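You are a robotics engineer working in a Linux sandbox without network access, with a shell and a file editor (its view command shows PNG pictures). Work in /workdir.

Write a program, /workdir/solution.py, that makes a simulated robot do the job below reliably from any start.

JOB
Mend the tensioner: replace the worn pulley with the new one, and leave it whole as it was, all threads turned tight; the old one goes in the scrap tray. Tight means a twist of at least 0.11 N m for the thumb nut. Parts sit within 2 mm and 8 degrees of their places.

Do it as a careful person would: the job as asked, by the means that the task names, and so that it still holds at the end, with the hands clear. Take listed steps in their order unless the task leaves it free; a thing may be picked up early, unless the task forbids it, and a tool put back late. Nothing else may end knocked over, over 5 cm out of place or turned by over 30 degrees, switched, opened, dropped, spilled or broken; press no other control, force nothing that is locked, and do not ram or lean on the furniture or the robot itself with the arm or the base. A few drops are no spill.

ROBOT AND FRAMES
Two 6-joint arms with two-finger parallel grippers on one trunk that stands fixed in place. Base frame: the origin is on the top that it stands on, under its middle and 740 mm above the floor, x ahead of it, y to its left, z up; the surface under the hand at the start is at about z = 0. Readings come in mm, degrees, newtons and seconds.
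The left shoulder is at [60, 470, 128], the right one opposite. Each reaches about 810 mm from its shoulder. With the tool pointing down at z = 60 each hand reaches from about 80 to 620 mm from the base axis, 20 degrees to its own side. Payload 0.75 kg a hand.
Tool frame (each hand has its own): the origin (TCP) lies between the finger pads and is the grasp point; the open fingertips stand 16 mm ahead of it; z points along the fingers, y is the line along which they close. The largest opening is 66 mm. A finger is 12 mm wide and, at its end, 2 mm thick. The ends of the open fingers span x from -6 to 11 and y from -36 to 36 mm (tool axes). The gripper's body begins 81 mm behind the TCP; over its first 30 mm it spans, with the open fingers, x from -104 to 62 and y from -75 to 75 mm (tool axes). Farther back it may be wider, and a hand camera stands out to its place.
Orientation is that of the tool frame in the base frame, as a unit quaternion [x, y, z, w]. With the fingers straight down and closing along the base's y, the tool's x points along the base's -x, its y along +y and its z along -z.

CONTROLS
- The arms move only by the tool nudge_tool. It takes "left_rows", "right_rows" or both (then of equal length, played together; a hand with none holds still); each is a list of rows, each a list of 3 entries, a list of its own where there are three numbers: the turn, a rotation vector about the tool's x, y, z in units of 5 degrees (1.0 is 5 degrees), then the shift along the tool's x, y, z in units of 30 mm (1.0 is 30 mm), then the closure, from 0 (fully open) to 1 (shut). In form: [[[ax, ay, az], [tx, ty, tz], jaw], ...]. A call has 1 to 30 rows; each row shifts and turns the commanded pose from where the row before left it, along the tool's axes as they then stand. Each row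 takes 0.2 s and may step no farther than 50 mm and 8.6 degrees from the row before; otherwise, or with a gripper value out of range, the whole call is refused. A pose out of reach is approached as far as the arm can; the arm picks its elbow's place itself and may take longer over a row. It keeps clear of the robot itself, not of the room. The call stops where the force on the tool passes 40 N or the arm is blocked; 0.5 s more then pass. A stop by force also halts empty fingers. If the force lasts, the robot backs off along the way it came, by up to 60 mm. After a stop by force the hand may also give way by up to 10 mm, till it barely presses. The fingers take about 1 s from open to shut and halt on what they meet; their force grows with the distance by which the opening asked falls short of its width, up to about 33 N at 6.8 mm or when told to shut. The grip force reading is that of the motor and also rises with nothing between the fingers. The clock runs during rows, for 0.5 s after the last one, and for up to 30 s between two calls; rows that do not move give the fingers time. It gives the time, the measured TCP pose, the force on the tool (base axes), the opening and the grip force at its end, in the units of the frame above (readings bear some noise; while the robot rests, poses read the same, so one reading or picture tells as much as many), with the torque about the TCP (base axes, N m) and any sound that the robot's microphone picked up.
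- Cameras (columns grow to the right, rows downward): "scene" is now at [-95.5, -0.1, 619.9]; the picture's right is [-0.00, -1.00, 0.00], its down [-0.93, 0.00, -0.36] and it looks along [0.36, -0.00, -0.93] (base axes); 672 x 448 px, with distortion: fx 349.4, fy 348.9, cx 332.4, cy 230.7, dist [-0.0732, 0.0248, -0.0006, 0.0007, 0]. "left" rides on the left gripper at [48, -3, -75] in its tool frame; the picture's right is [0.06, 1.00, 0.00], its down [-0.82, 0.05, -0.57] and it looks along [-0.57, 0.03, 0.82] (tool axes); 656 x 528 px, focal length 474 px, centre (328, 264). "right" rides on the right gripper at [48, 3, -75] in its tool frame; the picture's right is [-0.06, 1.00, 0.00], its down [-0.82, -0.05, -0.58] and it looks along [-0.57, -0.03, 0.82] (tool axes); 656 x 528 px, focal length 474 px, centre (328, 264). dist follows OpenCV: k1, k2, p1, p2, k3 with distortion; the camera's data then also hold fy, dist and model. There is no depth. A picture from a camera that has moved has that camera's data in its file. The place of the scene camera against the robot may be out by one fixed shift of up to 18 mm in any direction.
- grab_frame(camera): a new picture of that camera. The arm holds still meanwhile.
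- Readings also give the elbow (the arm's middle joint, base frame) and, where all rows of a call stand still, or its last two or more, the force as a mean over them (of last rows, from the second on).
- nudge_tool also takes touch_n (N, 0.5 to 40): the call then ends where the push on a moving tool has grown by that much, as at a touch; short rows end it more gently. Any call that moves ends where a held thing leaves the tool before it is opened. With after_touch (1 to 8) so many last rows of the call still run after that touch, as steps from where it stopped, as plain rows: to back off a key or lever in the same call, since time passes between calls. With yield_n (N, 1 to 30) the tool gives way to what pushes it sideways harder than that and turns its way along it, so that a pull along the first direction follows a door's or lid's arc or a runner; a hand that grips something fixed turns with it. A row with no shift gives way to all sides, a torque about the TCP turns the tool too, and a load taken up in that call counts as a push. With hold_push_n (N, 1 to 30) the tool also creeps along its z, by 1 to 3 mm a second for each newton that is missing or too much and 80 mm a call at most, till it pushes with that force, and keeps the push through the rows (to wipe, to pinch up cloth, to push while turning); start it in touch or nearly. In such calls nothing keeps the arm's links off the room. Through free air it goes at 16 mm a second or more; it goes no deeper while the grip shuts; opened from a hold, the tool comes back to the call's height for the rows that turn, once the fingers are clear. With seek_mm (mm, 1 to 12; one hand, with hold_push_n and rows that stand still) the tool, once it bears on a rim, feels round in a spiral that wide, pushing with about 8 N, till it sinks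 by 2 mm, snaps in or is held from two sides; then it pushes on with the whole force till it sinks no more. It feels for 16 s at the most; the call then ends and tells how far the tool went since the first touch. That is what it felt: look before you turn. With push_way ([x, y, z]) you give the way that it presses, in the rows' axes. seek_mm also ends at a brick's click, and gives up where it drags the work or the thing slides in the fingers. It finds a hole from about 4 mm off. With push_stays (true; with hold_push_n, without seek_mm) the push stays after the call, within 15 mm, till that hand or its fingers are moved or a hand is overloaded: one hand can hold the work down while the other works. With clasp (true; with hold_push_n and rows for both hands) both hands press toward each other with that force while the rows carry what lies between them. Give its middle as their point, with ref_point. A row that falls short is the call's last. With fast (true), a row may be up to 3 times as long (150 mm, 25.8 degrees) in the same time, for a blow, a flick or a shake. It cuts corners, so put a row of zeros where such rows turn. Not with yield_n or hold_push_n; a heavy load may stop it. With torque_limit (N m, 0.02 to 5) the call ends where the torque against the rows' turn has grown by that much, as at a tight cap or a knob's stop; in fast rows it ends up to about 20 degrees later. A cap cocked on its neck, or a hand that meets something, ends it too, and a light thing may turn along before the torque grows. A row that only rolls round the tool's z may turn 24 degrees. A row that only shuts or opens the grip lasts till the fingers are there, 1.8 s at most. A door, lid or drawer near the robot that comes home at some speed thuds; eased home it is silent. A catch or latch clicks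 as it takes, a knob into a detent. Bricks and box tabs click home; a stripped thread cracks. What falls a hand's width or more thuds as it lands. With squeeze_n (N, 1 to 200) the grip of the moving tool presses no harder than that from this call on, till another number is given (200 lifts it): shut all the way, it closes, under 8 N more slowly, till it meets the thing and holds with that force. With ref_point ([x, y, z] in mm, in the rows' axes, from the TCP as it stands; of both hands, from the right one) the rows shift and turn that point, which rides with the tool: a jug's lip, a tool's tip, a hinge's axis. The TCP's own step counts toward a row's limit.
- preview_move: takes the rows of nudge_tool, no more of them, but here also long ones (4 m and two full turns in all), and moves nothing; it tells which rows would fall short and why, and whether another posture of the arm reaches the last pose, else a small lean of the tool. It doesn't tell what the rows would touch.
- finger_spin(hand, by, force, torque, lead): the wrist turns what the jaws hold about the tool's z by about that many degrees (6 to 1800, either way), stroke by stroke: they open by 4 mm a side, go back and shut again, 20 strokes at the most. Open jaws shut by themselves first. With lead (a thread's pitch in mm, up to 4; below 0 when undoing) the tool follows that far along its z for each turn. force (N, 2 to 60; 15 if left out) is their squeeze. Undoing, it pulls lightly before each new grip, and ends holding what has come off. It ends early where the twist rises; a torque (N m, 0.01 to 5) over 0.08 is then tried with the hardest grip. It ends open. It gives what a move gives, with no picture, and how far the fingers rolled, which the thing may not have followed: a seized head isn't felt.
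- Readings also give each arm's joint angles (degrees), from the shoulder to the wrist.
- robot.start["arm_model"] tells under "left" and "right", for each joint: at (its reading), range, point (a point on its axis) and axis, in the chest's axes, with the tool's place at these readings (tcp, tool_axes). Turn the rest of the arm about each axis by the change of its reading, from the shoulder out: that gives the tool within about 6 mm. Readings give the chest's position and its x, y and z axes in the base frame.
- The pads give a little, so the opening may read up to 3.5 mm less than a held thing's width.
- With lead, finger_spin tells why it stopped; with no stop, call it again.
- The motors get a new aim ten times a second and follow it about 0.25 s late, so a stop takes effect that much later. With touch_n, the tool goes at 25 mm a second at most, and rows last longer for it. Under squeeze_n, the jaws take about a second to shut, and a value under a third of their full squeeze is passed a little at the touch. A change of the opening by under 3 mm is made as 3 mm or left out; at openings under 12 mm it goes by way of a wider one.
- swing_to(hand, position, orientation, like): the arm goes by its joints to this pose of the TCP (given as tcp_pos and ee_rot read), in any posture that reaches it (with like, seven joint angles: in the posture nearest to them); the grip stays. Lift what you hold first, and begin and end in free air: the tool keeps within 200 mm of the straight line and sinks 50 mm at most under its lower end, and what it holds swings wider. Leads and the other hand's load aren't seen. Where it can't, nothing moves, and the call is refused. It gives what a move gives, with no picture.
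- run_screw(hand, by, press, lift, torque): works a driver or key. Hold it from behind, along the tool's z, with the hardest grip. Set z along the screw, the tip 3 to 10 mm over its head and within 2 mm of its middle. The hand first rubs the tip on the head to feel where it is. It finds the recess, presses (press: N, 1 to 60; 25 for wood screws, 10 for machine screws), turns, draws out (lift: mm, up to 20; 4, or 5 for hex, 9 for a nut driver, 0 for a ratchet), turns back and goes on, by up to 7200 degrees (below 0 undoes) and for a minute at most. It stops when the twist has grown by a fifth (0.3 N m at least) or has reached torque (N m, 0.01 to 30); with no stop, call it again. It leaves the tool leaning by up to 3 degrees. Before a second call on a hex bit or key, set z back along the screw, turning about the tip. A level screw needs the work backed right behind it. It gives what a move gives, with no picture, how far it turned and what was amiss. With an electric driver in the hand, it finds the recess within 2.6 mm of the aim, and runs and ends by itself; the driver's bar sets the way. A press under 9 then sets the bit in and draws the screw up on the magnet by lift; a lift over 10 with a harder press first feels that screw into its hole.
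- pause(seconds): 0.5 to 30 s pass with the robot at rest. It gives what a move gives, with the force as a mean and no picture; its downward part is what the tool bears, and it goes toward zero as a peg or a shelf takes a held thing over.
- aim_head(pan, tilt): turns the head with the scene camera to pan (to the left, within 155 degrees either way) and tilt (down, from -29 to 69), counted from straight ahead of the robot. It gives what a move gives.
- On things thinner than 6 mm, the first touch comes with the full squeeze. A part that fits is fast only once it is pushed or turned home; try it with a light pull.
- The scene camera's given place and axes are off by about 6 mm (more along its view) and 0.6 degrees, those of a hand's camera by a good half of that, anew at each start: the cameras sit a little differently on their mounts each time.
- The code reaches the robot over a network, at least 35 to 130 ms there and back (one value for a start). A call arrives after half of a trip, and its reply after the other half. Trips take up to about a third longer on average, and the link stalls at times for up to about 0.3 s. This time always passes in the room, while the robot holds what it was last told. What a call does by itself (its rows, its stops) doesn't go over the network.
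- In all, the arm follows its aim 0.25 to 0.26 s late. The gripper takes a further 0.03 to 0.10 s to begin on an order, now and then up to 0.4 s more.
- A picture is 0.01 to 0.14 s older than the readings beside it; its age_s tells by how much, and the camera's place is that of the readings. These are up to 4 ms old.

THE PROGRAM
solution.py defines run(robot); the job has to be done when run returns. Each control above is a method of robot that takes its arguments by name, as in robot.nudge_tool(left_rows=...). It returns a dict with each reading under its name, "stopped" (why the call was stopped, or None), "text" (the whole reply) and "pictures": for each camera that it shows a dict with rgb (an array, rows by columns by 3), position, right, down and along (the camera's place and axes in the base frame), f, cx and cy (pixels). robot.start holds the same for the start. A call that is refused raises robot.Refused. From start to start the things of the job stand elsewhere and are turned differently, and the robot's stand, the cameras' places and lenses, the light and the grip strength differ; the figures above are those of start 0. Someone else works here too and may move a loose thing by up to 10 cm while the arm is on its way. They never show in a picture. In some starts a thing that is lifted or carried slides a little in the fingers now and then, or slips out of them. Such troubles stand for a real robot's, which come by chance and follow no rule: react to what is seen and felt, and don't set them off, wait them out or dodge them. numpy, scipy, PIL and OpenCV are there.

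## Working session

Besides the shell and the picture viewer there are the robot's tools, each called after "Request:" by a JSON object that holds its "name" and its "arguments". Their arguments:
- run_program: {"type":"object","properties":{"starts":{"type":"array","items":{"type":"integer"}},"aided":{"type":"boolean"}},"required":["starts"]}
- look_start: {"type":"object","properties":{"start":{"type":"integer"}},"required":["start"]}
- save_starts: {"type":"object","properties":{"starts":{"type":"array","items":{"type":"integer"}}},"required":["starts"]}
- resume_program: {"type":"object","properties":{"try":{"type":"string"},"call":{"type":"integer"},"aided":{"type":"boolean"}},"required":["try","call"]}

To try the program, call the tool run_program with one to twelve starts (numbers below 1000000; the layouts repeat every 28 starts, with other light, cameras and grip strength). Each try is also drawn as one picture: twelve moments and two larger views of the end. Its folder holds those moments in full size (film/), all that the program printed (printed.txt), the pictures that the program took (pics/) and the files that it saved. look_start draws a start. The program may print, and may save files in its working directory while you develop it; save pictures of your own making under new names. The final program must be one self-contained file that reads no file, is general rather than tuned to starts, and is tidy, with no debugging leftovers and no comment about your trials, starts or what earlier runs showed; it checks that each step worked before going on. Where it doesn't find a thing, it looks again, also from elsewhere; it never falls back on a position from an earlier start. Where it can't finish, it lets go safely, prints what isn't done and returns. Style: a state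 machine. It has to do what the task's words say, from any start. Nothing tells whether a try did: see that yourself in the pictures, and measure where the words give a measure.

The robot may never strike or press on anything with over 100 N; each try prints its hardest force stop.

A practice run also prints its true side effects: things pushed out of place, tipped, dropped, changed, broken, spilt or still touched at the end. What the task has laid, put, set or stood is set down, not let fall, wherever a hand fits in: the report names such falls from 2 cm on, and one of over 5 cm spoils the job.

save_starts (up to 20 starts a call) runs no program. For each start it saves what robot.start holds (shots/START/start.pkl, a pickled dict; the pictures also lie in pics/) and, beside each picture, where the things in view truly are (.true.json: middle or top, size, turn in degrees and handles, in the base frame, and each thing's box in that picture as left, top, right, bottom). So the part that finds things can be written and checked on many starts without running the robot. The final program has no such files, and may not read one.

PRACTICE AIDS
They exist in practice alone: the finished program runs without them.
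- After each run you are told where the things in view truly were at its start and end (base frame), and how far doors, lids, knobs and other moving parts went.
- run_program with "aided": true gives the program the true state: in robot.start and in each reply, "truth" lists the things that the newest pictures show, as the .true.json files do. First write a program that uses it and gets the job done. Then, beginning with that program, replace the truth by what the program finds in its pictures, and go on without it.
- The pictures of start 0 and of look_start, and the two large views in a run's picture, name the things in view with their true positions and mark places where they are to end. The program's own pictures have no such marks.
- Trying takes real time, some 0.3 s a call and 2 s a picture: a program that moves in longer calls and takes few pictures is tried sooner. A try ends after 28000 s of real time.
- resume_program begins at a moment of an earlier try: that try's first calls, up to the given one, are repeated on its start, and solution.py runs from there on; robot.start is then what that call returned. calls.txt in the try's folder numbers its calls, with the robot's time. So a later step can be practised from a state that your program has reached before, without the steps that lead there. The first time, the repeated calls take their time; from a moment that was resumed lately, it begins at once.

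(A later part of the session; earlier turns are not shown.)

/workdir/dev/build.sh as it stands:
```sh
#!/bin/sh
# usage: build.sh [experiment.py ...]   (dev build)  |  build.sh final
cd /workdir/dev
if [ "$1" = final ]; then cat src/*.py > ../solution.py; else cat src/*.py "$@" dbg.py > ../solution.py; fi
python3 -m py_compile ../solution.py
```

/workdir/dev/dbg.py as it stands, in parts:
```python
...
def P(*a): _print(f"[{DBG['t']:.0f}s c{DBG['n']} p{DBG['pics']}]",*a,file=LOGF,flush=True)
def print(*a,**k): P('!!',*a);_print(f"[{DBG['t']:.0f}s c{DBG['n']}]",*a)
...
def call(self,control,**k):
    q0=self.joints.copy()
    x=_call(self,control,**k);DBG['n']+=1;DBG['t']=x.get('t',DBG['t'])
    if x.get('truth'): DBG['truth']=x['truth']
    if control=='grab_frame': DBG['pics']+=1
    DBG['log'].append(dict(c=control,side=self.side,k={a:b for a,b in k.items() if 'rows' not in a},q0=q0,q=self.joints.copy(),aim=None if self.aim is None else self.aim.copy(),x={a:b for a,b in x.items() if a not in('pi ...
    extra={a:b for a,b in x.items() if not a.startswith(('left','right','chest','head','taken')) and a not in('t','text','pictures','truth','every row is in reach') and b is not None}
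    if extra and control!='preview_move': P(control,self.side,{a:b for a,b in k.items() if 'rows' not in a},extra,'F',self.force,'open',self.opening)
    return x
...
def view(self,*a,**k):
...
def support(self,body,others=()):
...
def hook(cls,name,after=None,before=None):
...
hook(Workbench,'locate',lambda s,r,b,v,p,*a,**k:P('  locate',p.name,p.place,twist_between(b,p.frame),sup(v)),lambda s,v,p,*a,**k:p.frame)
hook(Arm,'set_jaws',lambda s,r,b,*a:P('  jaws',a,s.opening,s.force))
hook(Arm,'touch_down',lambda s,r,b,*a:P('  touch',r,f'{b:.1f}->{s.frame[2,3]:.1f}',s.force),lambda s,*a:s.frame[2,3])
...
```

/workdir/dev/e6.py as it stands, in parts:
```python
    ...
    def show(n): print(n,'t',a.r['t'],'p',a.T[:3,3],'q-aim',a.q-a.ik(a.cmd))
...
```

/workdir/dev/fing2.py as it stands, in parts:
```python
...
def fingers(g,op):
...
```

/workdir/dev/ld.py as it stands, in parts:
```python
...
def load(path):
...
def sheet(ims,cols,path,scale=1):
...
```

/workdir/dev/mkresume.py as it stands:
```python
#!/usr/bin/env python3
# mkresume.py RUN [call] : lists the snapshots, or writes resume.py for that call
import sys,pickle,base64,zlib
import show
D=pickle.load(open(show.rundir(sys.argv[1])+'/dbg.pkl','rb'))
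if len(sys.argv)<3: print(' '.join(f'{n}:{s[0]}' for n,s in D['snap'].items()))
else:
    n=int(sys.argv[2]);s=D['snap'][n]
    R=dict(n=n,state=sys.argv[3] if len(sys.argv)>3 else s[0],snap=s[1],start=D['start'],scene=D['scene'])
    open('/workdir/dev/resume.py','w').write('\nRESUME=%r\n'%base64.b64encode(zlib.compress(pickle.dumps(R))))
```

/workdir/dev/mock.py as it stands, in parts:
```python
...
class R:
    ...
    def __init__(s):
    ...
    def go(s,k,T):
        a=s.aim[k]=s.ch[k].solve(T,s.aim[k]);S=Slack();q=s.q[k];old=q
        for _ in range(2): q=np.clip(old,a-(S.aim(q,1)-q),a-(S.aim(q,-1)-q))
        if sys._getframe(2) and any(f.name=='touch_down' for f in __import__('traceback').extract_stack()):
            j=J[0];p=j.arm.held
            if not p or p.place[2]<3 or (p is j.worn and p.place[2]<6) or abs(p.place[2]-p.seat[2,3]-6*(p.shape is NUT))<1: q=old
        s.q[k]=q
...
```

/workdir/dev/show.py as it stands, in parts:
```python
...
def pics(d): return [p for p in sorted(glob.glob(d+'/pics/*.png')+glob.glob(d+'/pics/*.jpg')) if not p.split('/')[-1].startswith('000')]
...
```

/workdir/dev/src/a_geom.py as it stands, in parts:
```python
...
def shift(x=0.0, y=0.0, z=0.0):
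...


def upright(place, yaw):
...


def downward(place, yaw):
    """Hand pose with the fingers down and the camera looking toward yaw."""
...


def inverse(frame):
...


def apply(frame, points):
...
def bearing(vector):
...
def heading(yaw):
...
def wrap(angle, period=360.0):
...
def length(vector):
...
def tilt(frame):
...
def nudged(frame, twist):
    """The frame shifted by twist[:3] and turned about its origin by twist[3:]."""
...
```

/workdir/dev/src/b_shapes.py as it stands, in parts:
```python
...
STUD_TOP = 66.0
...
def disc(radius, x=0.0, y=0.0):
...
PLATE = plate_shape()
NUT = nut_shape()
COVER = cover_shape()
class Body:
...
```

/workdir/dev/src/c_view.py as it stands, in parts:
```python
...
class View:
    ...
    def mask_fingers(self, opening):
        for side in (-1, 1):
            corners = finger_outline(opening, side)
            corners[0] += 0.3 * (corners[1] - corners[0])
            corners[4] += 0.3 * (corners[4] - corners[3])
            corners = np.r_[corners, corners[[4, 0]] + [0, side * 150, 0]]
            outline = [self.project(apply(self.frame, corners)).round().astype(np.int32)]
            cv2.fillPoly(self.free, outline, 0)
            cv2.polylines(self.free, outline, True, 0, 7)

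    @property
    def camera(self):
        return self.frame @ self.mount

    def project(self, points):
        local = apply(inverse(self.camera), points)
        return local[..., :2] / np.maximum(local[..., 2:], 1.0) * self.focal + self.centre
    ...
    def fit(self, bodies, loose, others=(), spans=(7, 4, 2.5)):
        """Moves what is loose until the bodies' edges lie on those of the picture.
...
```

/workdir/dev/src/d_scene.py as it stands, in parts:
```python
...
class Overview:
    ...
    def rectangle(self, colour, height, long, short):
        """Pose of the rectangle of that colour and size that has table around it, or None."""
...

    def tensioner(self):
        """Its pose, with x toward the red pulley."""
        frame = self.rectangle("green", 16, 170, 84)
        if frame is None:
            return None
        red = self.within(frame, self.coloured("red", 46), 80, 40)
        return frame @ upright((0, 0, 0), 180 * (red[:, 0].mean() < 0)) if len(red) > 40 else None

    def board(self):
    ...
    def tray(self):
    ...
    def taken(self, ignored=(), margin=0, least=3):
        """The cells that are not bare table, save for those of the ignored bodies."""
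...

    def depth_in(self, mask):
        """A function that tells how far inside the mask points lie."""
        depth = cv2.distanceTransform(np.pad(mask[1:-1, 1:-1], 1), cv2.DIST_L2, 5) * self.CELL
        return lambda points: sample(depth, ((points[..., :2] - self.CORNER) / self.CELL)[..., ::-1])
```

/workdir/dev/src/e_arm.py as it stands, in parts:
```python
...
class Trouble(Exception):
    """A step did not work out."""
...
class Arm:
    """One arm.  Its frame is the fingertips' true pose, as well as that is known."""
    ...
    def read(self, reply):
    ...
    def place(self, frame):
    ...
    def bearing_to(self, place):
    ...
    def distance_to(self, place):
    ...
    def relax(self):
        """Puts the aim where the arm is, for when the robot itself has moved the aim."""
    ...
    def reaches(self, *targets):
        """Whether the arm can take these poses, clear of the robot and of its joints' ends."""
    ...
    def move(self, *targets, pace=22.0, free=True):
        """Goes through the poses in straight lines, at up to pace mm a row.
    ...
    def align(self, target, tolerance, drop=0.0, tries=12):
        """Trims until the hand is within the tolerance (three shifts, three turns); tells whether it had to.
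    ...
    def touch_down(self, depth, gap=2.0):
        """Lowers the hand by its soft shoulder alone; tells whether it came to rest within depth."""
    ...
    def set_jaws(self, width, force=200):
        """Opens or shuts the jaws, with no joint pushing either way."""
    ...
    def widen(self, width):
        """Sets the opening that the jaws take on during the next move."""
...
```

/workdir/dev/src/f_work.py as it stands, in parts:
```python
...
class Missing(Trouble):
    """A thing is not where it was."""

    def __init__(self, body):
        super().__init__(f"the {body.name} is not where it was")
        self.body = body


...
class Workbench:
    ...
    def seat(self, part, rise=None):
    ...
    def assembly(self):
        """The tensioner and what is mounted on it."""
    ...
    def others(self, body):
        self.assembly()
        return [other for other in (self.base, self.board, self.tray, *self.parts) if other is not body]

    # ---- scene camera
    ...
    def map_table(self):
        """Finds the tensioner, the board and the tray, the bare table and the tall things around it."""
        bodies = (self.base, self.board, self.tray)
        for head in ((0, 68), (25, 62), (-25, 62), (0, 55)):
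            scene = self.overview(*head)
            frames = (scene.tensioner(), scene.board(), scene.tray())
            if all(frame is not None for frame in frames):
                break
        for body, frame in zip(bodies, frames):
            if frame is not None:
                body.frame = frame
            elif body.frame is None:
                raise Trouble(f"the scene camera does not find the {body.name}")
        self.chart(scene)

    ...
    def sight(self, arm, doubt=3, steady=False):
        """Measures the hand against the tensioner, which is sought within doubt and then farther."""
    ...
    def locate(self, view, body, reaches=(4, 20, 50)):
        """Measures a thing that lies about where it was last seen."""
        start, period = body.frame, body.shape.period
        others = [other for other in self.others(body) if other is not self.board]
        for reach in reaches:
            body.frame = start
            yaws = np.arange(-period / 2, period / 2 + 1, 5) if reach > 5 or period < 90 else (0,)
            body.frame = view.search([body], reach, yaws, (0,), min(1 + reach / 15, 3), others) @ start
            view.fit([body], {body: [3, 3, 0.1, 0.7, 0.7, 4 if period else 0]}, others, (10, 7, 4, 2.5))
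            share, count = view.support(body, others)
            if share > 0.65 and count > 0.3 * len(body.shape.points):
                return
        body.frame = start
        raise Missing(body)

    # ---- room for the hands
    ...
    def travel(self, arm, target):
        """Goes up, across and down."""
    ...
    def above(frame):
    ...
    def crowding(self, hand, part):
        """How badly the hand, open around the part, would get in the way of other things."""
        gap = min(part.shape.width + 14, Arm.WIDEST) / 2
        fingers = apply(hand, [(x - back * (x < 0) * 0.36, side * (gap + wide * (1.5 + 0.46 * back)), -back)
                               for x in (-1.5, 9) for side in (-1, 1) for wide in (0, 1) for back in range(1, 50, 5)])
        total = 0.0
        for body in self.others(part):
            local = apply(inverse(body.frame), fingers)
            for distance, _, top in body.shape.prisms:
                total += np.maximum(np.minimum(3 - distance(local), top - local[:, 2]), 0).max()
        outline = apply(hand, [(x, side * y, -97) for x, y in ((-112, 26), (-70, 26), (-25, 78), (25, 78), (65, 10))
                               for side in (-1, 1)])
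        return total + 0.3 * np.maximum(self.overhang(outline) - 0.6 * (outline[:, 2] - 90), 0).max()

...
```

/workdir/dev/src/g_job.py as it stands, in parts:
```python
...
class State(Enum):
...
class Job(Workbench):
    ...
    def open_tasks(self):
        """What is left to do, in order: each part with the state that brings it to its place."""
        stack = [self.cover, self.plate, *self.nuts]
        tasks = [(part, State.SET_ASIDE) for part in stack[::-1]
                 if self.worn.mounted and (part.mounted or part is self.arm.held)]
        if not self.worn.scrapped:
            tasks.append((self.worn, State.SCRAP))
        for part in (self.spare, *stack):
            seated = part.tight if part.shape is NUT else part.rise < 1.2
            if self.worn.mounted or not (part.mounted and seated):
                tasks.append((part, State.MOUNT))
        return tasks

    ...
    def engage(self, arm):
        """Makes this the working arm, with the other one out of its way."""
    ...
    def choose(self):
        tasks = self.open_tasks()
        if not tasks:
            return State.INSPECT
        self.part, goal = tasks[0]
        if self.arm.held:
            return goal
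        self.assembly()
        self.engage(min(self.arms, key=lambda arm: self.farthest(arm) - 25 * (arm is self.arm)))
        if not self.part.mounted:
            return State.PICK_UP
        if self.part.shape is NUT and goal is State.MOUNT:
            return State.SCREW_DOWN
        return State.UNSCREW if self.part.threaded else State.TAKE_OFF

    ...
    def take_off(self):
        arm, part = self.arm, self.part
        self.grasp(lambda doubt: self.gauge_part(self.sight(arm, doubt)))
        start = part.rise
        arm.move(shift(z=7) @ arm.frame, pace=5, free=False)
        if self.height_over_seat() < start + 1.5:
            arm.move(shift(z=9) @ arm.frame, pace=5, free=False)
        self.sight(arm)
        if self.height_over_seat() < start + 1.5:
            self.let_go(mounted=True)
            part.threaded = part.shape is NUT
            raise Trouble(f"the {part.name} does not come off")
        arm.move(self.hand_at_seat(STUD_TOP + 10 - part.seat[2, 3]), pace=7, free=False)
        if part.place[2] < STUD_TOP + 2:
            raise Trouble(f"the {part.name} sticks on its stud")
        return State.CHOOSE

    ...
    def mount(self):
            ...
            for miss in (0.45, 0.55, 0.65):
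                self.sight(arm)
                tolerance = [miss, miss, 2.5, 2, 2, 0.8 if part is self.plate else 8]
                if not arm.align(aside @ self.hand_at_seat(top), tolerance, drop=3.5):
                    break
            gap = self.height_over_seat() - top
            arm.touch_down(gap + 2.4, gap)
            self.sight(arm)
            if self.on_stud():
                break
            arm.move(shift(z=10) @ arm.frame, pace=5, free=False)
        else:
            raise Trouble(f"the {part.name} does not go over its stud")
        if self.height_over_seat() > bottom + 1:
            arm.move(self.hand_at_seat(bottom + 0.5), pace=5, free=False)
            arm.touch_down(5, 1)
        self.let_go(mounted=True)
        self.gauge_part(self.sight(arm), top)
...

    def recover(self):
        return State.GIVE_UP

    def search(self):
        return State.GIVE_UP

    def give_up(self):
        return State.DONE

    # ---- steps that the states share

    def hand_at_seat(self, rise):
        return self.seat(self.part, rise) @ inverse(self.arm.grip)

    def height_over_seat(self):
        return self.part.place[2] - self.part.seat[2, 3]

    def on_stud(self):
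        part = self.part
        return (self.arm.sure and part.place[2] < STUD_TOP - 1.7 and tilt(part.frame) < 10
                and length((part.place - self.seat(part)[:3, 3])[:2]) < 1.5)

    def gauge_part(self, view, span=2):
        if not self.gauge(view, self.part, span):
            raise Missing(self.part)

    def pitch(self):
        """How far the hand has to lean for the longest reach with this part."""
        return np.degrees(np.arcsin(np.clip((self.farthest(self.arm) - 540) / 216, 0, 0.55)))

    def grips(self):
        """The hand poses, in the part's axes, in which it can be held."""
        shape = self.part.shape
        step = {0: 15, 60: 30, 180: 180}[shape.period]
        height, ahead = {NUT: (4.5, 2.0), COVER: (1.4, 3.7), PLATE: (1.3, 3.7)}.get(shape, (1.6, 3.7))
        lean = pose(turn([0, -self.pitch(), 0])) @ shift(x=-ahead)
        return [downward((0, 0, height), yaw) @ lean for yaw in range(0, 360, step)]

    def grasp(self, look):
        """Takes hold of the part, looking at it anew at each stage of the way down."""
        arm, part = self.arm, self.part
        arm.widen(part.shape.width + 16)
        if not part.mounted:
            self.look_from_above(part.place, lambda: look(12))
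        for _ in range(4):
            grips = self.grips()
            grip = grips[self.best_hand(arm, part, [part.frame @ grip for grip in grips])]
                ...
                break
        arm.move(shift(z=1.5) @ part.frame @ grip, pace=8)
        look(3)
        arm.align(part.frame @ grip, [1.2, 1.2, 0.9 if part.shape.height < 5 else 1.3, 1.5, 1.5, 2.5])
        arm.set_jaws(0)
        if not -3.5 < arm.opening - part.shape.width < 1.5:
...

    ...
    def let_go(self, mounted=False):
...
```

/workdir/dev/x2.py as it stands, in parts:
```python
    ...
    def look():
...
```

```bash
cd /workdir/dev; python3 -c "
import pickle,numpy as np
np.set_printoptions(precision=2,suppress=True,linewidth=200)
for e in pickle.load(open('/tmp/mock/dbg.pkl','rb'))['log']: print(e['c'],e['side'],e['q0'],e['q'],e['aim'])"; grep -n "def move" -A32 src/e_arm.py | tail -22
```

```text
swing_to left [  1.68 -12.9   99.22  -0.11  94.08   1.62] [  1.7  -12.9   96.26   0.    96.93   1.6 ] [  1.68 -13.64  98.91  -0.11  94.02   1.62]
swing_to right [ 0.1  -3.88 99.2  -0.23 85.42  0.19] [ 0.   -3.9  96.72 -0.2  88.25  0.1 ] [ 0.1  -4.77 98.89 -0.23 85.36  0.19]
nudge_tool left [  1.7  -12.9   96.26   0.    96.93   1.6 ] [  9.84 -23.57 108.64   0.    94.99   9.78] [  9.97 -25.03 115.     0.    88.64   9.95]
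swing_to left [  9.84 -23.57 108.64   0.    94.99   9.78] [  9.84 -23.57 105.69   0.    97.78   9.78] [  9.84 -24.13 108.33   0.    94.93   9.78]
225-            roll = self.roll(target) - self.roll(last) + self.bearing_to(target[:, 3]) - self.bearing_to(last[:, 3])
226-            lean = turn_of(last[:3, :3].T @ turn([0, 0, -roll]) @ target[:3, :3])
227-            count = 2 + int(1.5 * max(length(twist[:3]) / pace, np.hypot(roll, length(lean)) / 8))
228-            for part in np.arange(1, count + 1) / count:
229-                part = part * part * (3 - 2 * part)
230-                rotation = turn([0, 0, part * roll]) @ last[:3, :3] @ turn(part * lean)
231-                path.append(self.calibration.solve(pose(rotation, last[:3, 3] + part * twist[:3]), path[-1]) - remainder)
232-            last = target
233-        ways, turning, aims = np.zeros(6), self.joints, []
234-        for joints in path[1:]:
235-            going = (abs(joints - turning) > 0.06) | ((joints - turning) * ways > 0)
236-            ways, turning = np.where(going, np.sign(joints - turning), ways), np.where(going, joints, turning)
237-            aims.append(self.slack.aim(joints, ways))
238-        self.resting = False
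239-        self.send(aims + aims[-1:])
240-        if free:
241-            if abs(self.joints - path[-1]).max() > 3:
242-                self.relax()
243-                raise Trouble(f"the {self.side} arm fell short")
244-            lately = (path[-1] - path[max(0, len(path) - 6)]) * ways > 0.25
245-            self.slack.learn(self.aim, self.joints, ways * lately)
246-
```

```bash
cd /workdir/dev; sed -i 's/solve(T,s.aim\[k\])/solve(T@TIP,s.aim[k])/' mock.py; time ./mock.py 0 | tail; tail -5 /tmp/mock/log.txt | cut -c1-200
```

```text
[487s c487] END
calls 487 left to do []
[484s c484 p117]   jaws (34,) 34.0 [0 0 0]
[486s c486 p118]   sight [0. 0. 0. 0. 0. 0.] tensio:1.00/400 good p:1.00/400 new pu:1.00/400 side p:1.00/400 first :1.00/400 second:1.00/400 bearin:1.00/400 other :1.00/400
[486s c486 p118]   gauge second thumb nut True rise 0.30 yaw -0.0 [  1. 400.]
[486s c486 p118] STATE inspect second thumb nut left
[487s c487 p118] !! END
real	0m9.290s
user	0m8.916s
sys	0m0.538s
```

Request:
{"name": "run_program", "arguments": {"starts": [0,7,25,12], "aided": true}}

```text
start 0: the program ran to its end; ended at 402 s after 278 calls; force stops 0; side effects: jockey is still touched; picture: runs/020_start0/film.png
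truly, at the start (base frame, mm): tensioner arm middle [174.0, 110.0, 33.0], turned -97.0 degrees; pulley middle [138.0, 294.0, 21.0], turned -103.0 degrees; pulley middle [170.0, 76.0, 45.0], turned -97.0 degrees; cage side plate middle [174.0, 110.0, 55.0], turned -97.0 degrees; thumb nut middle [178.0, 144.0, 64.0], turned -97.0 degrees; thumb nut middle [170.0, 76.0, 64.0], turned -97.0 degrees; worn pulley middle [178.0, 144.0, 45.0], turned -97.0 degrees; scrap tray top [150.0, -110.0, 4.0], turned -79.0 degrees; orange t-shirt middle [303.0, -500.0, 30.0], its own corners (two of the hem, then the upper outer ends) [[226.0, -479.0, 2.0], [292.0, -529.0, 5.0], [291.0, -586.0, 1.0], [248.0, -411.0, 1.0]], the middle of its top edge [402.0, -525.0, 9.0], 18% lying open; spare part board middle [138.0, 294.0, 12.0], turned -103.0 degrees
truly, at the end (base frame, mm): tensioner arm middle [174.0, 110.0, 33.0], turned -97.0 degrees; pulley middle [95.0, 214.0, 74.0], turned -119.0 degrees; pulley middle [170.0, 76.0, 45.0], turned -97.0 degrees; bearing cover middle [99.0, 195.0, 2.0], turned -108.0 degrees; bearing cover middle [170.0, 76.0, 51.0], turned -97.0 degrees; cage side plate middle [-14.0, 237.0, 2.0], turned -106.0 degrees; thumb nut middle [42.0, 196.0, 7.0], turned 178.0 degrees; thumb nut middle [84.0, 139.0, 7.0], turned -180.0 degrees; worn pulley middle [153.0, -112.0, 8.0], turned -154.0 degrees; scrap tray top [150.0, -110.0, 4.0], turned -79.0 degrees; spare part board middle [137.0, 295.0, 12.0], turned -103.0 degrees; orange t-shirt middle [303.0, -500.0, 30.0], its own corners (two of the hem, then the upper outer ends) [[226.0, -479.0, 2.0], [292.0, -529.0, 5.0], [291.0, -586.0, 1.0], [248.0, -411.0, 1.0]], the middle of its top edge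 [402.0, -525.0, 9.0], 18% lying open; tensioner leaflet middle [390.0, 45.0, 133.0], turned -93.0 degrees; scrap tray middle [150.0, -110.0, 13.0], turned -79.0 degrees
[401s c278] PICK_UP: the bearing cover is not where it was
[401s c278] END

start 7: the program ran to its end; ended at 356 s after 238 calls; force stops 0; side effects: jockey worn is still touched; picture: runs/020_start7/film.png
truly, at the start (base frame, mm): tensioner arm middle [101.0, 101.0, 33.0], turned -89.0 degrees; pulley middle [152.0, 317.0, 21.0], turned -113.0 degrees; pulley middle [102.0, 67.0, 45.0], turned -89.0 degrees; cage side plate middle [101.0, 101.0, 55.0], turned -89.0 degrees; thumb nut middle [100.0, 135.0, 64.0], turned -89.0 degrees; thumb nut middle [102.0, 67.0, 64.0], turned -89.0 degrees; worn pulley middle [100.0, 135.0, 45.0], turned -89.0 degrees; scrap tray top [137.0, -104.0, 4.0], turned -87.0 degrees; orange t-shirt middle [303.0, -450.0, 30.0], its own corners (two of the hem, then the upper outer ends) [[226.0, -429.0, 2.0], [292.0, -479.0, 5.0], [291.0, -536.0, 1.0], [248.0, -361.0, 1.0]], the middle of its top edge [402.0, -475.0, 9.0], 18% lying open; spare part board middle [152.0, 317.0, 12.0], turned -113.0 degrees
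truly, at the end (base frame, mm): tensioner arm middle [101.0, 101.0, 33.0], turned -89.0 degrees; pulley middle [102.0, 67.0, 45.0], turned -89.0 degrees; bearing cover middle [37.0, 239.0, 2.0], turned -96.0 degrees; bearing cover middle [102.0, 67.0, 51.0], turned -89.0 degrees; cage side plate middle [225.0, -11.0, 2.0], turned -72.0 degrees; thumb nut middle [-1.0, 168.0, 7.0], turned -170.0 degrees; thumb nut middle [195.0, 71.0, 7.0], turned -141.0 degrees; worn pulley middle [138.0, -100.0, 90.0], turned -27.0 degrees; scrap tray top [137.0, -104.0, 4.0], turned -87.0 degrees; scrap tray middle [137.0, -104.0, 13.0], turned -87.0 degrees; orange t-shirt middle [303.0, -450.0, 30.0], its own corners (two of the hem, then the upper outer ends) [[226.0, -429.0, 2.0], [292.0, -479.0, 5.0], [291.0, -536.0, 1.0], [248.0, -361.0, 1.0]], the middle of its top edge [402.0, -475.0, 9.0], 18% lying open; tensioner leaflet middle [380.0, 60.0, 133.0], turned -78.0 degrees; spare part board middle [152.0, 317.0, 12.0], turned -113.0 degrees
[356s c238] SCRAP: the scrap tray is not where it was
[356s c238] END

start 25: the program ran to its end; ended at 302 s after 196 calls; force stops 0; side effects: none; picture: runs/020_start25/film.png
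truly, at the start (base frame, mm): tensioner arm middle [147.0, -79.0, 33.0], turned -50.0 degrees; pulley middle [63.0, 133.0, 21.0], turned -65.0 degrees; pulley middle [169.0, -106.0, 45.0], turned -50.0 degrees; cage side plate middle [147.0, -79.0, 55.0], turned -50.0 degrees; thumb nut middle [125.0, -53.0, 64.0], turned -50.0 degrees; thumb nut middle [169.0, -106.0, 64.0], turned -50.0 degrees; worn pulley middle [125.0, -53.0, 45.0], turned -50.0 degrees; scrap tray top [157.0, -283.0, 4.0], turned -71.0 degrees; orange t-shirt middle [304.0, -600.0, 30.0], its own corners (two of the hem, then the upper outer ends) [[226.0, -579.0, 2.0], [292.0, -629.0, 5.0], [291.0, -686.0, 1.0], [248.0, -511.0, 1.0]], the middle of its top edge [402.0, -625.0, 9.0], 18% lying open; scrap tray middle [157.0, -283.0, 13.0], turned -71.0 degrees
truly, at the end (base frame, mm): 
[302s c196] SET_ASIDE: the right arm stopped: stopped in row 7 (right hand): the held thing left the tool; the commanded pose is now the measured one
[302s c196] END

start 12: the program ran to its end; ended at 408 s after 252 calls; force stops 0; side effects: none; picture: runs/020_start12/film.png
truly, at the start (base frame, mm): tensioner arm middle [148.0, 62.0, 33.0], turned -81.0 degrees; pulley middle [133.0, 248.0, 21.0], turned -97.0 degrees; pulley middle [153.0, 29.0, 45.0], turned -81.0 degrees; cage side plate middle [148.0, 62.0, 55.0], turned -81.0 degrees; thumb nut middle [142.0, 96.0, 64.0], turned -81.0 degrees; thumb nut middle [153.0, 29.0, 64.0], turned -81.0 degrees; worn pulley middle [142.0, 96.0, 45.0], turned -81.0 degrees; scrap tray top [131.0, -249.0, 4.0], turned -100.0 degrees; tensioner leaflet middle [363.0, 40.0, 133.0], turned -84.0 degrees; scrap tray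 middle [131.0, -249.0, 13.0], turned -100.0 degrees; spare part board middle [133.0, 248.0, 12.0], turned -97.0 degrees
truly, at the end (base frame, mm): tensioner arm middle [148.0, 62.0, 33.0], turned -81.0 degrees; pulley middle [133.0, 248.0, 21.0], turned -97.0 degrees; pulley middle [153.0, 29.0, 45.0], turned -81.0 degrees; bearing cover middle [-52.0, 153.0, 2.0], turned -109.0 degrees; bearing cover middle [153.0, 29.0, 51.0], turned -81.0 degrees; cage side plate middle [-39.0, 248.0, 2.0], turned -114.0 degrees; thumb nut middle [17.0, 234.0, 7.0], turned -171.0 degrees; thumb nut middle [5.0, 164.0, 7.0], turned -172.0 degrees; worn pulley middle [142.0, 96.0, 45.0], turned -82.0 degrees; scrap tray top [131.0, -249.0, 4.0], turned -100.0 degrees; spare part board middle [133.0, 248.0, 12.0], turned -97.0 degrees; tensioner leaflet middle [363.0, 40.0, 133.0], turned -84.0 degrees; scrap tray middle [131.0, -249.0, 13.0], turned -100.0 degrees
[408s c252] TAKE_OFF: the right arm stopped: stopped in row 8 (right hand): the held thing left the tool; the commanded pose is now the measured one
[408s c252] END
```

```bash
cd /workdir/runs; cat > ../dev/lg.sh <<'E'
#!/bin/sh
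# lg.sh RUN N [pattern]: last N log lines (from the pattern on: first N)
f=/workdir/runs/$1/log.txt
if [ -n "$3" ]; then awk "/$3/{f=1} f" $f | head -$2; else tail -$2 $f; fi | sed 's/  */ /g' | cut -c1-230
E
chmod +x ../dev/lg.sh; for s in 0 7; do ../dev/lg.sh 020_start$s 10|head -7; echo; done; for s in 25 12; do ../dev/lg.sh 020_start$s 14 | head -11; echo; done; cd ../dev; python3 - <<'E'
import cv2,glob,numpy as np,show
from ld import sheet
ims=[cv2.imread(show.pics('/workdir/runs/020_start7')[-1])]+[cv2.imread(sorted(glob.glob(f'/workdir/runs/020_start{s}/film/*'))[-1]) for s in(25,12)]+[cv2.imread(show.pics('/workdir/runs/020_start12')[-1])]
print(sorted(glob.glob(f'/workdir/runs/020_start25/film/*'))[-4:],[i.shape for i in ims])
sheet([cv2.resize(i,(656,528))[:,:,::-1] for i in ims],2,'/tmp/a.png')
E
```

```text
[394s c272 p60] touch True 43.9->42.7 [-1.2 4. 8.2]
[396s c274 p60] jaws (63,) 63.3 [-0.1 -1. -2. ]
[396s c275 p61] sight [-0.26 0.03 0.08 0. -0.03 0.04] tensio:0.90/252 good p:0.97/152 new pu:0.82/259 other :0.63/59
[396s c275 p61] gauge new pulley True rise -0.38 yaw 180.0 [ 0.83 260. ]
[396s c275 p61] STATE pick_up bearing cover left
[401s c278 p62] FAIL locate the bearing cover is not where it was bearin:0.19/26
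[401s c278 p62] !! PICK_UP: the bearing cover is not where it was

[343s c229 p48] gauge worn pulley True rise 0.00 yaw -0.8 [ 0.71 248. ]
[343s c229 p48] trim [-0.67 -0.2 -1.88 -0.12 0.24 -0.32]
[347s c232 p48] jaws (0,) 53.3 [0.1 0.1 0.4]
[348s c234 p49] sight [ 0.07 0.08 -0.21 -0.06 0.06 -0.06] worn p:0.20/267 tensio:0.88/294 good p:0.99/190 other :0.66/61 held [ 0.03 0.22 5.99 -0.92 -0.32 0.44] grip [3.24 0.01 1.43] 7.5 F [ 0.2 -0.9 -5.6]
[351s c235 p49] STATE scrap worn pulley left
[356s c238 p50] FAIL locate the scrap tray is not where it was worn p:0.05/262 scrap :1.00/44
[356s c238 p50] !! SCRAP: the scrap tray is not where it was

[285s c182 p36] STATE take_off side plate right
[290s c185 p37] sight [ 0.11 -0.09 -0.1 -0.08 -0.07 0.12] tensio:0.98/222 good p:1.00/52 worn p:0.93/131 side p:0.99/108
[290s c185 p37] gauge side plate True rise 0.05 yaw -0.0 [ 0.99 108. ]
[292s c187 p38] sight [-0.1 0.19 -0.04 0.07 -0.12 0.06] tensio:0.98/207 good p:0.98/55 worn p:0.84/110 side p:0.99/117
[292s c187 p38] gauge side plate True rise -0.02 yaw -0.0 [ 0.99 117. ]
[292s c187 p38] trim [-0.64 0.49 -2.26 0.18 0.31 -0.05]
[295s c190 p38] jaws (0,) 22.8 [0.3 3.1 0.4]
[297s c192 p39] sight [-0.16 0.07 -0.06 0.12 -0.04 0.02] side p:0.88/130 tensio:0.97/193 good p:0.98/52 worn p:0.97/30 held [-0.08 -0.51 5.06 -0.61 0.11 0.01] grip [ 2.56 -0.03 1.49] 0.4 F [-0.5 0.1 -5.5]
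[299s c193 p39] STATE set_aside side plate right
[301s c195 p39] nudge_tool right {} {'stopped': 'stopped in row 7 (right hand): the held thing left the tool; the commanded pose is now the measured one', 'stopped in row 7 (right hand)': 'the held thing left the tool; the command
[302s c196 p39] !! SET_ASIDE: the right arm stopped: stopped in row 7 (right hand): the held thing left the tool; the commanded pose is now the measured one

[393s c240 p51] sight [ 0.19 0.04 0.24 -0.02 0.02 -0.09] tensio:0.98/323 good p:1.00/185 worn p:0.84/260 other :0.48/63
[393s c240 p51] STATE take_off worn pulley right
[396s c243 p52] sight [-0.02 -0.02 -0.31 0.04 0.18 -0.06] tensio:0.95/134 worn p:0.86/265
[396s c243 p52] gauge worn pulley True rise -0.32 yaw -0.5 [ 0.86 265. ]
[399s c245 p53] sight [ 0.11 0.3 -0.14 0.06 0.07 -0.11] tensio:0.97/137 good p:1.00/13 worn p:0.67/255
[399s c245 p53] gauge worn pulley True rise -0.24 yaw -0.8 [ 0.66 255. ]
[399s c245 p53] trim [-0.99 -0.23 -2.68 -0.15 -0.07 -0.53]
[402s c248 p53] jaws (0,) 53.4 [1.8 8. 0.4]
[404s c250 p54] sight [-0.38 -0.09 -0.11 -0.06 0.07 -0.02] worn p:0.13/269 tensio:0.97/121 good p:1.00/15 held [ 0.15 -0.22 5.31 0.29 -0.27 0.51] grip [ 3.14 -0.03 1.06] 8.1 F [-0.2 -0.8 -5.3]
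[407s c251 p54] nudge_tool right {} {'stopped': 'stopped in row 8 (right hand): the held thing left the tool; the commanded pose is now the measured one', 'stopped in row 8 (right hand)': 'the held thing left the tool; the command
[408s c252 p54] !! TAKE_OFF: the right arm stopped: stopped in row 8 (right hand): the held thing left the tool; the commanded pose is now the measured one

['/workdir/runs/020_start25/film/08_179s.png', '/workdir/runs/020_start25/film/09_215s.png', '/workdir/runs/020_start25/film/10_269s.png', '/workdir/runs/020_start25/film/11_302s.png'] [(528, 656, 3), (400, 640, 3), (400, 640, 3), (528, 656, 3)]
```

View /tmp/a.png

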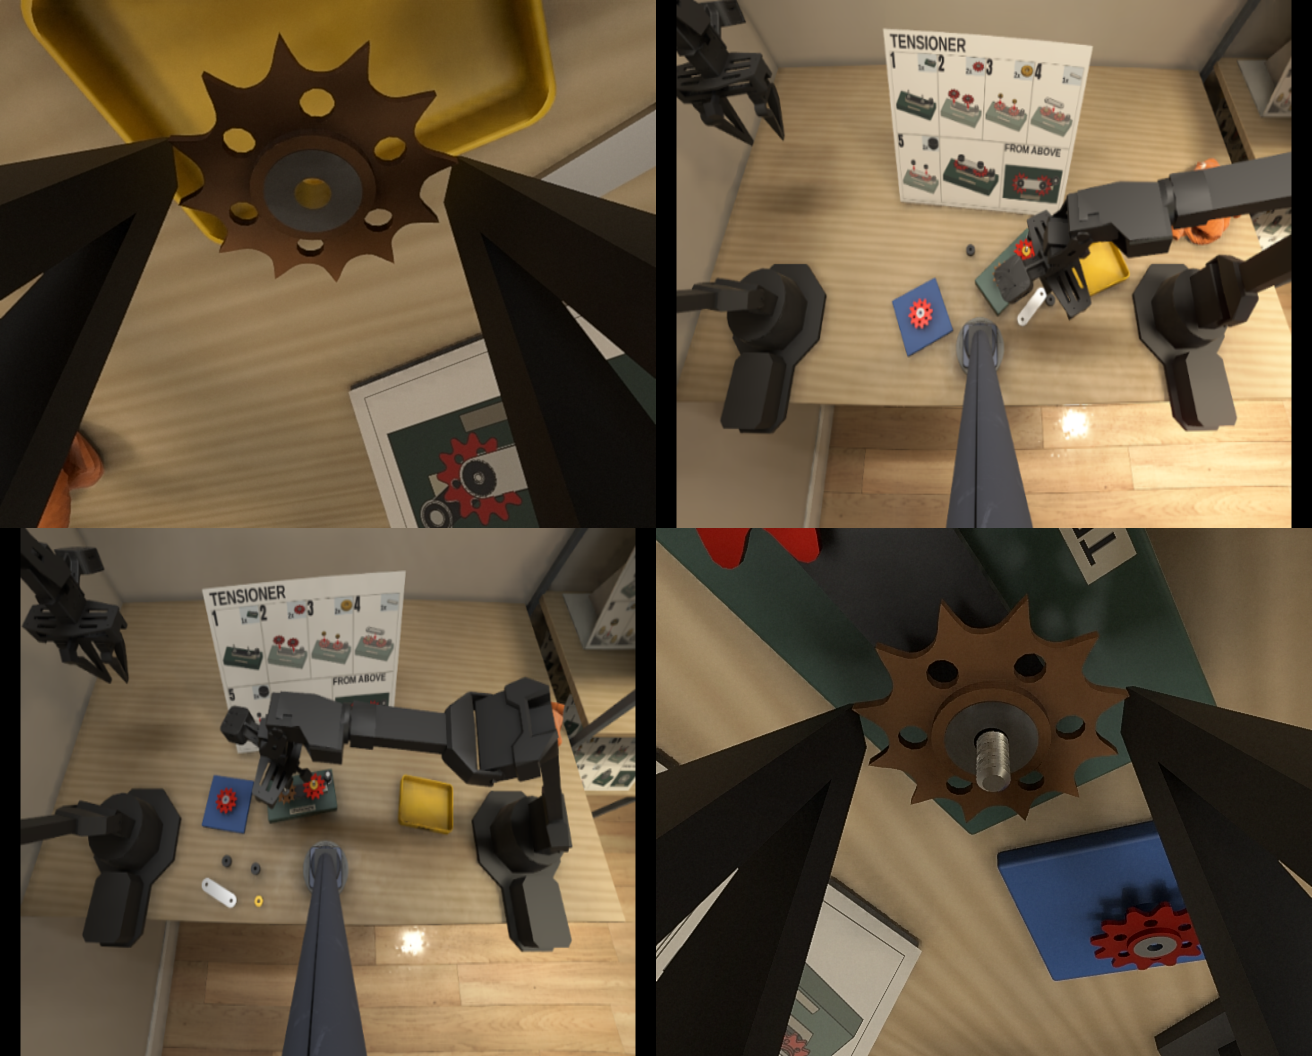

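```bash
cd /workdir/dev; python3 - <<'E'
p='src/c_view.py';s=open(p).read()
s=s.replace('''            corners = np.r_[corners, corners[[4, 0]] + [0, side * 150, 0]]
            outline = [self.project(apply(self.frame, corners)).round().astype(np.int32)]
            cv2.fillPoly(self.free, outline, 0)
            cv2.polylines(self.free, outline, True, 0, 7)
''','''            corners = np.r_[corners, corners[[4, 0]] + [0, side * 150, 0]]
            self.mask(self.project(apply(self.frame, corners)))

    def mask_body(self, body):
        self.mask(cv2.convexHull(self.project(apply(body.frame, body.shape.points)).astype(np.float32)))

    def mask(self, outline):
        outline = [outline.round().astype(np.int32)]
        cv2.fillPoly(self.free, outline, 0)
        cv2.polylines(self.free, outline, True, 0, 7)
''')
open(p,'w').write(s)

p='src/d_scene.py';s=open(p).read()
s=s.replace('''    def tensioner(self):
        """Its pose, with x toward the red pulley."""
        frame = self.rectangle("green", 16, 170, 84)
        if frame is None:
            return None
''','''    def tensioner(self, last=None):
        """Its pose, with x toward the one red pulley, or the way it last pointed."""
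        frame = self.rectangle("green", 16, 170, 84)
        if frame is None:
            return None
        if last is not None:
            return frame @ upright((0, 0, 0), 180 * (frame[:, 0] @ last[:, 0] < 0))
''')
s=s.replace('''    def depth_in(self''','''    def strays(self, known):
        """The places of small things other than the known bodies."""
        _, _, stats, middles = cv2.connectedComponentsWithStats(self.taken(known, 8))
        areas = stats[:, cv2.CC_STAT_AREA] * self.CELL ** 2
        return self.CORNER + self.CELL * middles[(areas > 120) & (areas < 5000), ::-1]

    def depth_in(self''')
open(p,'w').write(s)

p='src/f_work.py';s=open(p).read()
s=s.replace('''            frames = (scene.tensioner(), scene.board(), scene.tray())''','''            frames = (scene.tensioner(self.base.frame), scene.board(), scene.tray())''')
s=s.replace('''            if frame is not None:
                body.frame = frame
            elif body.frame is None:
                raise Trouble(f"the scene camera does not find the {body.name}")
''','''            if frame is not None and (body.frame is None or length((frame - body.frame)[:2, 3]) > 8):
                body.frame = frame
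            if body.frame is None:
                raise Missing(body)
''')
s=s.replace('''        super().__init__(f"the {body.name} is not where it was")''','''        super().__init__(f"the {body.name} is not in sight")''').replace('"""A thing is not where it was."""','"""A thing is not where it was expected."""')
s=s.replace('''            if share > 0.65 and count > 0.3 * len(body.shape.points):
                return
        body.frame = start
        raise Missing(body)
''','''            if share > 0.65 and count > 15 + 0.1 * len(body.shape.points):
                return
        body.frame = start
        raise Missing(body)

    def detect(self, view, part, spot):
        """Seeks a part around the spot, whatever it lies on and however it leans."""
        post = Body("post", NUT, self.base.frame @ shift(70, 16, 37))
        for other in (post, *self.others(part)):
            if other.shape is part.shape:
                view.mask_body(other)
        period, start, fits = part.shape.period, part.frame, []
        for level in (2, 12, 23, 40, 54):
            part.frame = shift(*spot[:2], level)
            flat = view.search([part], 75, np.arange(0, max(period, 1), 5), step=3) @ part.frame
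            for lean in (np.zeros(3), *(22 * heading(way) for way in range(0, 360, 60))):
                part.frame = nudged(flat, np.r_[0, 0, 0, lean])
                view.fit([part], {part: [4, 4, 5, 8, 8, 4 if period else 0]}, (), (10, 7, 5, 4, 2.5))
                share, count = view.support(part)
                fits.append((share * (count > 0.4 * len(part.shape.points)) - tilt(part.frame) / 300, part.frame))
        share, frame = max(fits, key=lambda fit: fit[0])
        part.frame = frame if share > 0.65 else start
        return share > 0.65
''')
s=s.replace('''        total = 0.0
        for body in self.others(part):''','''        total = max(-1 - fingers[:, 2].min(), 0)
        for body in self.others(part):''')
s=s.replace('''        return total + 0.3 * np.maximum(''','''        total += 0.03 * max(-disc(95, -20)(outline).min(), 0)
        return total + 0.3 * np.maximum(''')
open(p,'w').write(s)

p='src/g_job.py';s=open(p).read()
s=s.replace('''                 if self.worn.mounted and (part.mounted or part is self.arm.held)]''','''                 if self.worn.mounted and (part is self.arm.held or part.place[2] > 15)]''')
s=s.replace('''        stack = [self.cover, self.plate, *self.nuts]
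''','''        self.assembly()
        stack = [self.cover, self.plate, *self.nuts]
''')
s=s.replace('''            return goal
        self.assembly()
''','''            return goal
''')
s=s.replace('''        self.let_go(mounted=True)
        self.gauge_part(self.sight(arm), top)
''','''        self.let_go(mounted=True)
        if part.shape is not NUT:
            arm.move(self.above(arm.frame), pace=14)
        self.gauge_part(self.sight(arm), top)
''')
a=s.index("    def recover(self)");b=s.index("    # ---- steps that")
s=s[:a]+'''    def recover(self):
        """Brings the hand into free air, and finds out whether it still holds its part."""
        arm = self.arm
        arm.relax()
        if arm.held and arm.opening < 0.7 * arm.held.shape.width:
            arm.held, self.missing = None, arm.held
        if arm.held and self.on_stud():
            self.let_go(mounted=True)
        if not arm.held and arm.jaw == 1:
            arm.set_jaws(arm.opening + 14)
        arm.move(self.above(arm.frame), pace=14)
        if self.scene is None:
            return State.SURVEY
        return State.SEARCH if self.missing else State.CHOOSE

    def search(self):
        if self.missing in self.parts:
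            self.part = self.missing
            self.part.mounted = self.part.scrapped = False
            if not any(self.spot_part(spot) for spot in self.likely_spots()):
                raise Missing(self.part)
        else:
            self.map_table()
        self.missing = None
        return State.CHOOSE

    def give_up(self):
        return State.DONE

'''+s[b:]
s=s.replace('''        return (self.arm.sure and part.place[2] < STUD_TOP - 1.7 and tilt(part.frame) < 10
                and length((part.place - self.seat(part)[:3, 3])[:2]) < 1.5)
''','''        found = inverse(self.seat(part)) @ part.frame
        askew = part is self.plate and abs(wrap(bearing(found[:, 0]), 180)) > 3
        return part.place[2] < STUD_TOP - 1.7 and tilt(found) < 10 and length(found[:2, 3]) < 1.8 and not askew

    def likely_spots(self):
        """Where to look for a lost part: where it last was, then wherever the scene camera shows something."""
        last = self.part.place
        yield last
        self.map_table()
        spots = [*self.scene.strays(self.others(self.part)), self.board.place, self.tray.place,
                 *apply(self.base.frame, [(-50, 0, 0), (50, 0, 0)])]
        yield from sorted(spots, key=lambda spot: length(spot[:2] - last[:2]))[:6]

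    def spot_part(self, spot):
        """Looks at the spot from several sides, until two views agree on how the part lies."""
        self.engage(min(self.arms, key=lambda arm: arm.distance_to(spot) - 60 * (arm is self.arm)))
        arm, part, sightings = self.arm, self.part, []
        arm.widen(Arm.WIDEST)
        for turned in (0, 110, -110):
            yaw = arm.bearing_to(spot) + turned
            hand = downward(np.r_[spot[:2], 115] - 20 * heading(yaw), yaw)
            if not arm.reaches(hand) or self.crowding(hand, part) > 3:
                continue
            self.travel(arm, hand)
            if self.detect(arm.view(), part, spot):
                if any(length(part.place - place) < 6 for place in sightings):
                    part.mounted = self.on_stud()
                    part.rise = max(self.height_over_seat(), 0) * part.mounted
                    return True
                spot = part.place
                sightings.append(spot)
        return False
''')
s=s.replace("            if self.on_stud():\n                break","            if arm.sure and self.on_stud():\n                break")
s=s.replace('''{NUT: (4.5, 2.0), COVER: (1.4, 3.7), PLATE: (1.3, 3.7)}.get(shape, (1.6, 3.7))''','''(3.5, 2.0) if shape is NUT else (1.0, 3.7)''')
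s=s.replace('''        arm.move(shift(z=1.5) @ part.frame @ grip, pace=8)
        look(3)
        arm.align(part.frame @ grip, [1.2, 1.2, 0.9 if part.shape.height < 5 else 1.3, 1.5, 1.5, 2.5])
''','''        arm.move(shift(z=2) @ part.frame @ grip, pace=8)
        look(3)
        if part.shape is NUT or part.shape is COVER and part.mounted:
            arm.align(part.frame @ grip, [1.3, 1.3, 1.5 if part.shape is NUT else 0.6, 1.5, 1.5, 5])
        else:
            arm.align(part.frame @ grip, [1.2, 1.2, 3, 1.5, 1.5, 2.5], drop=2)
            gap = (arm.frame - part.frame @ grip)[2, 3] + 1
            arm.touch_down(gap + 1, gap)
''')
open(p,'w').write(s)
p='dbg.py';s=open(p).read()
s=s.replace("hook(Arm,'set_jaws'","hook(Workbench,'detect',lambda s,r,b,v,p,spot:P('  detect',p.name,spot,r,p.place,round(tilt(p.frame)),np.array(v.support(p))))\nhook(Arm,'set_jaws'")
s=s.replace("if extra and control!='preview_move': P(control,self.side,{a:b for a,b in k.items() if 'rows' not in a},extra,","if extra and control!='preview_move': P(control,self.side,{a:b for a,b in k.items() if 'rows' not in a},{a:b for a,b in extra.items() if not a.startswith('stopped in')},")
open(p,'w').write(s)
E
./build.sh x3.py; ./mock.py 0 | tail -3;  ./mock.py 3 0.03| tail; grep -A12 Traceback /tmp/mock/log.txt; ./mkresume.py 020_start25; ./mkresume.py 020_start12 | tail -c 100
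```

```text
[493s c493] END
calls 493 left to do []
[104s c104] UNSCREW: the first thumb nut is not in sight
[163s c163] UNSCREW: the tensioner is not in sight
[230s c230] TAKE_OFF: the tensioner is not in sight
[369s c369] MOUNT: the tensioner is not in sight
[378s c378] MOUNT: the side plate slipped out of the fingers
[433s c433] MOUNT: the first thumb nut slipped out of the fingers
[467s c467] PICK_UP: the second thumb nut is not in sight
[555s c555] END
calls 555 left to do []
0:survey 7:choose 18:unscrew 81:take_off 93:set_aside 105:unscrew 161:take_off 172:set_aside 182:take_off 193:set_aside 196:give_up
set_aside 182:take_off 193:set_aside 206:take_off 217:set_aside 228:choose 240:take_off 252:give_up
```

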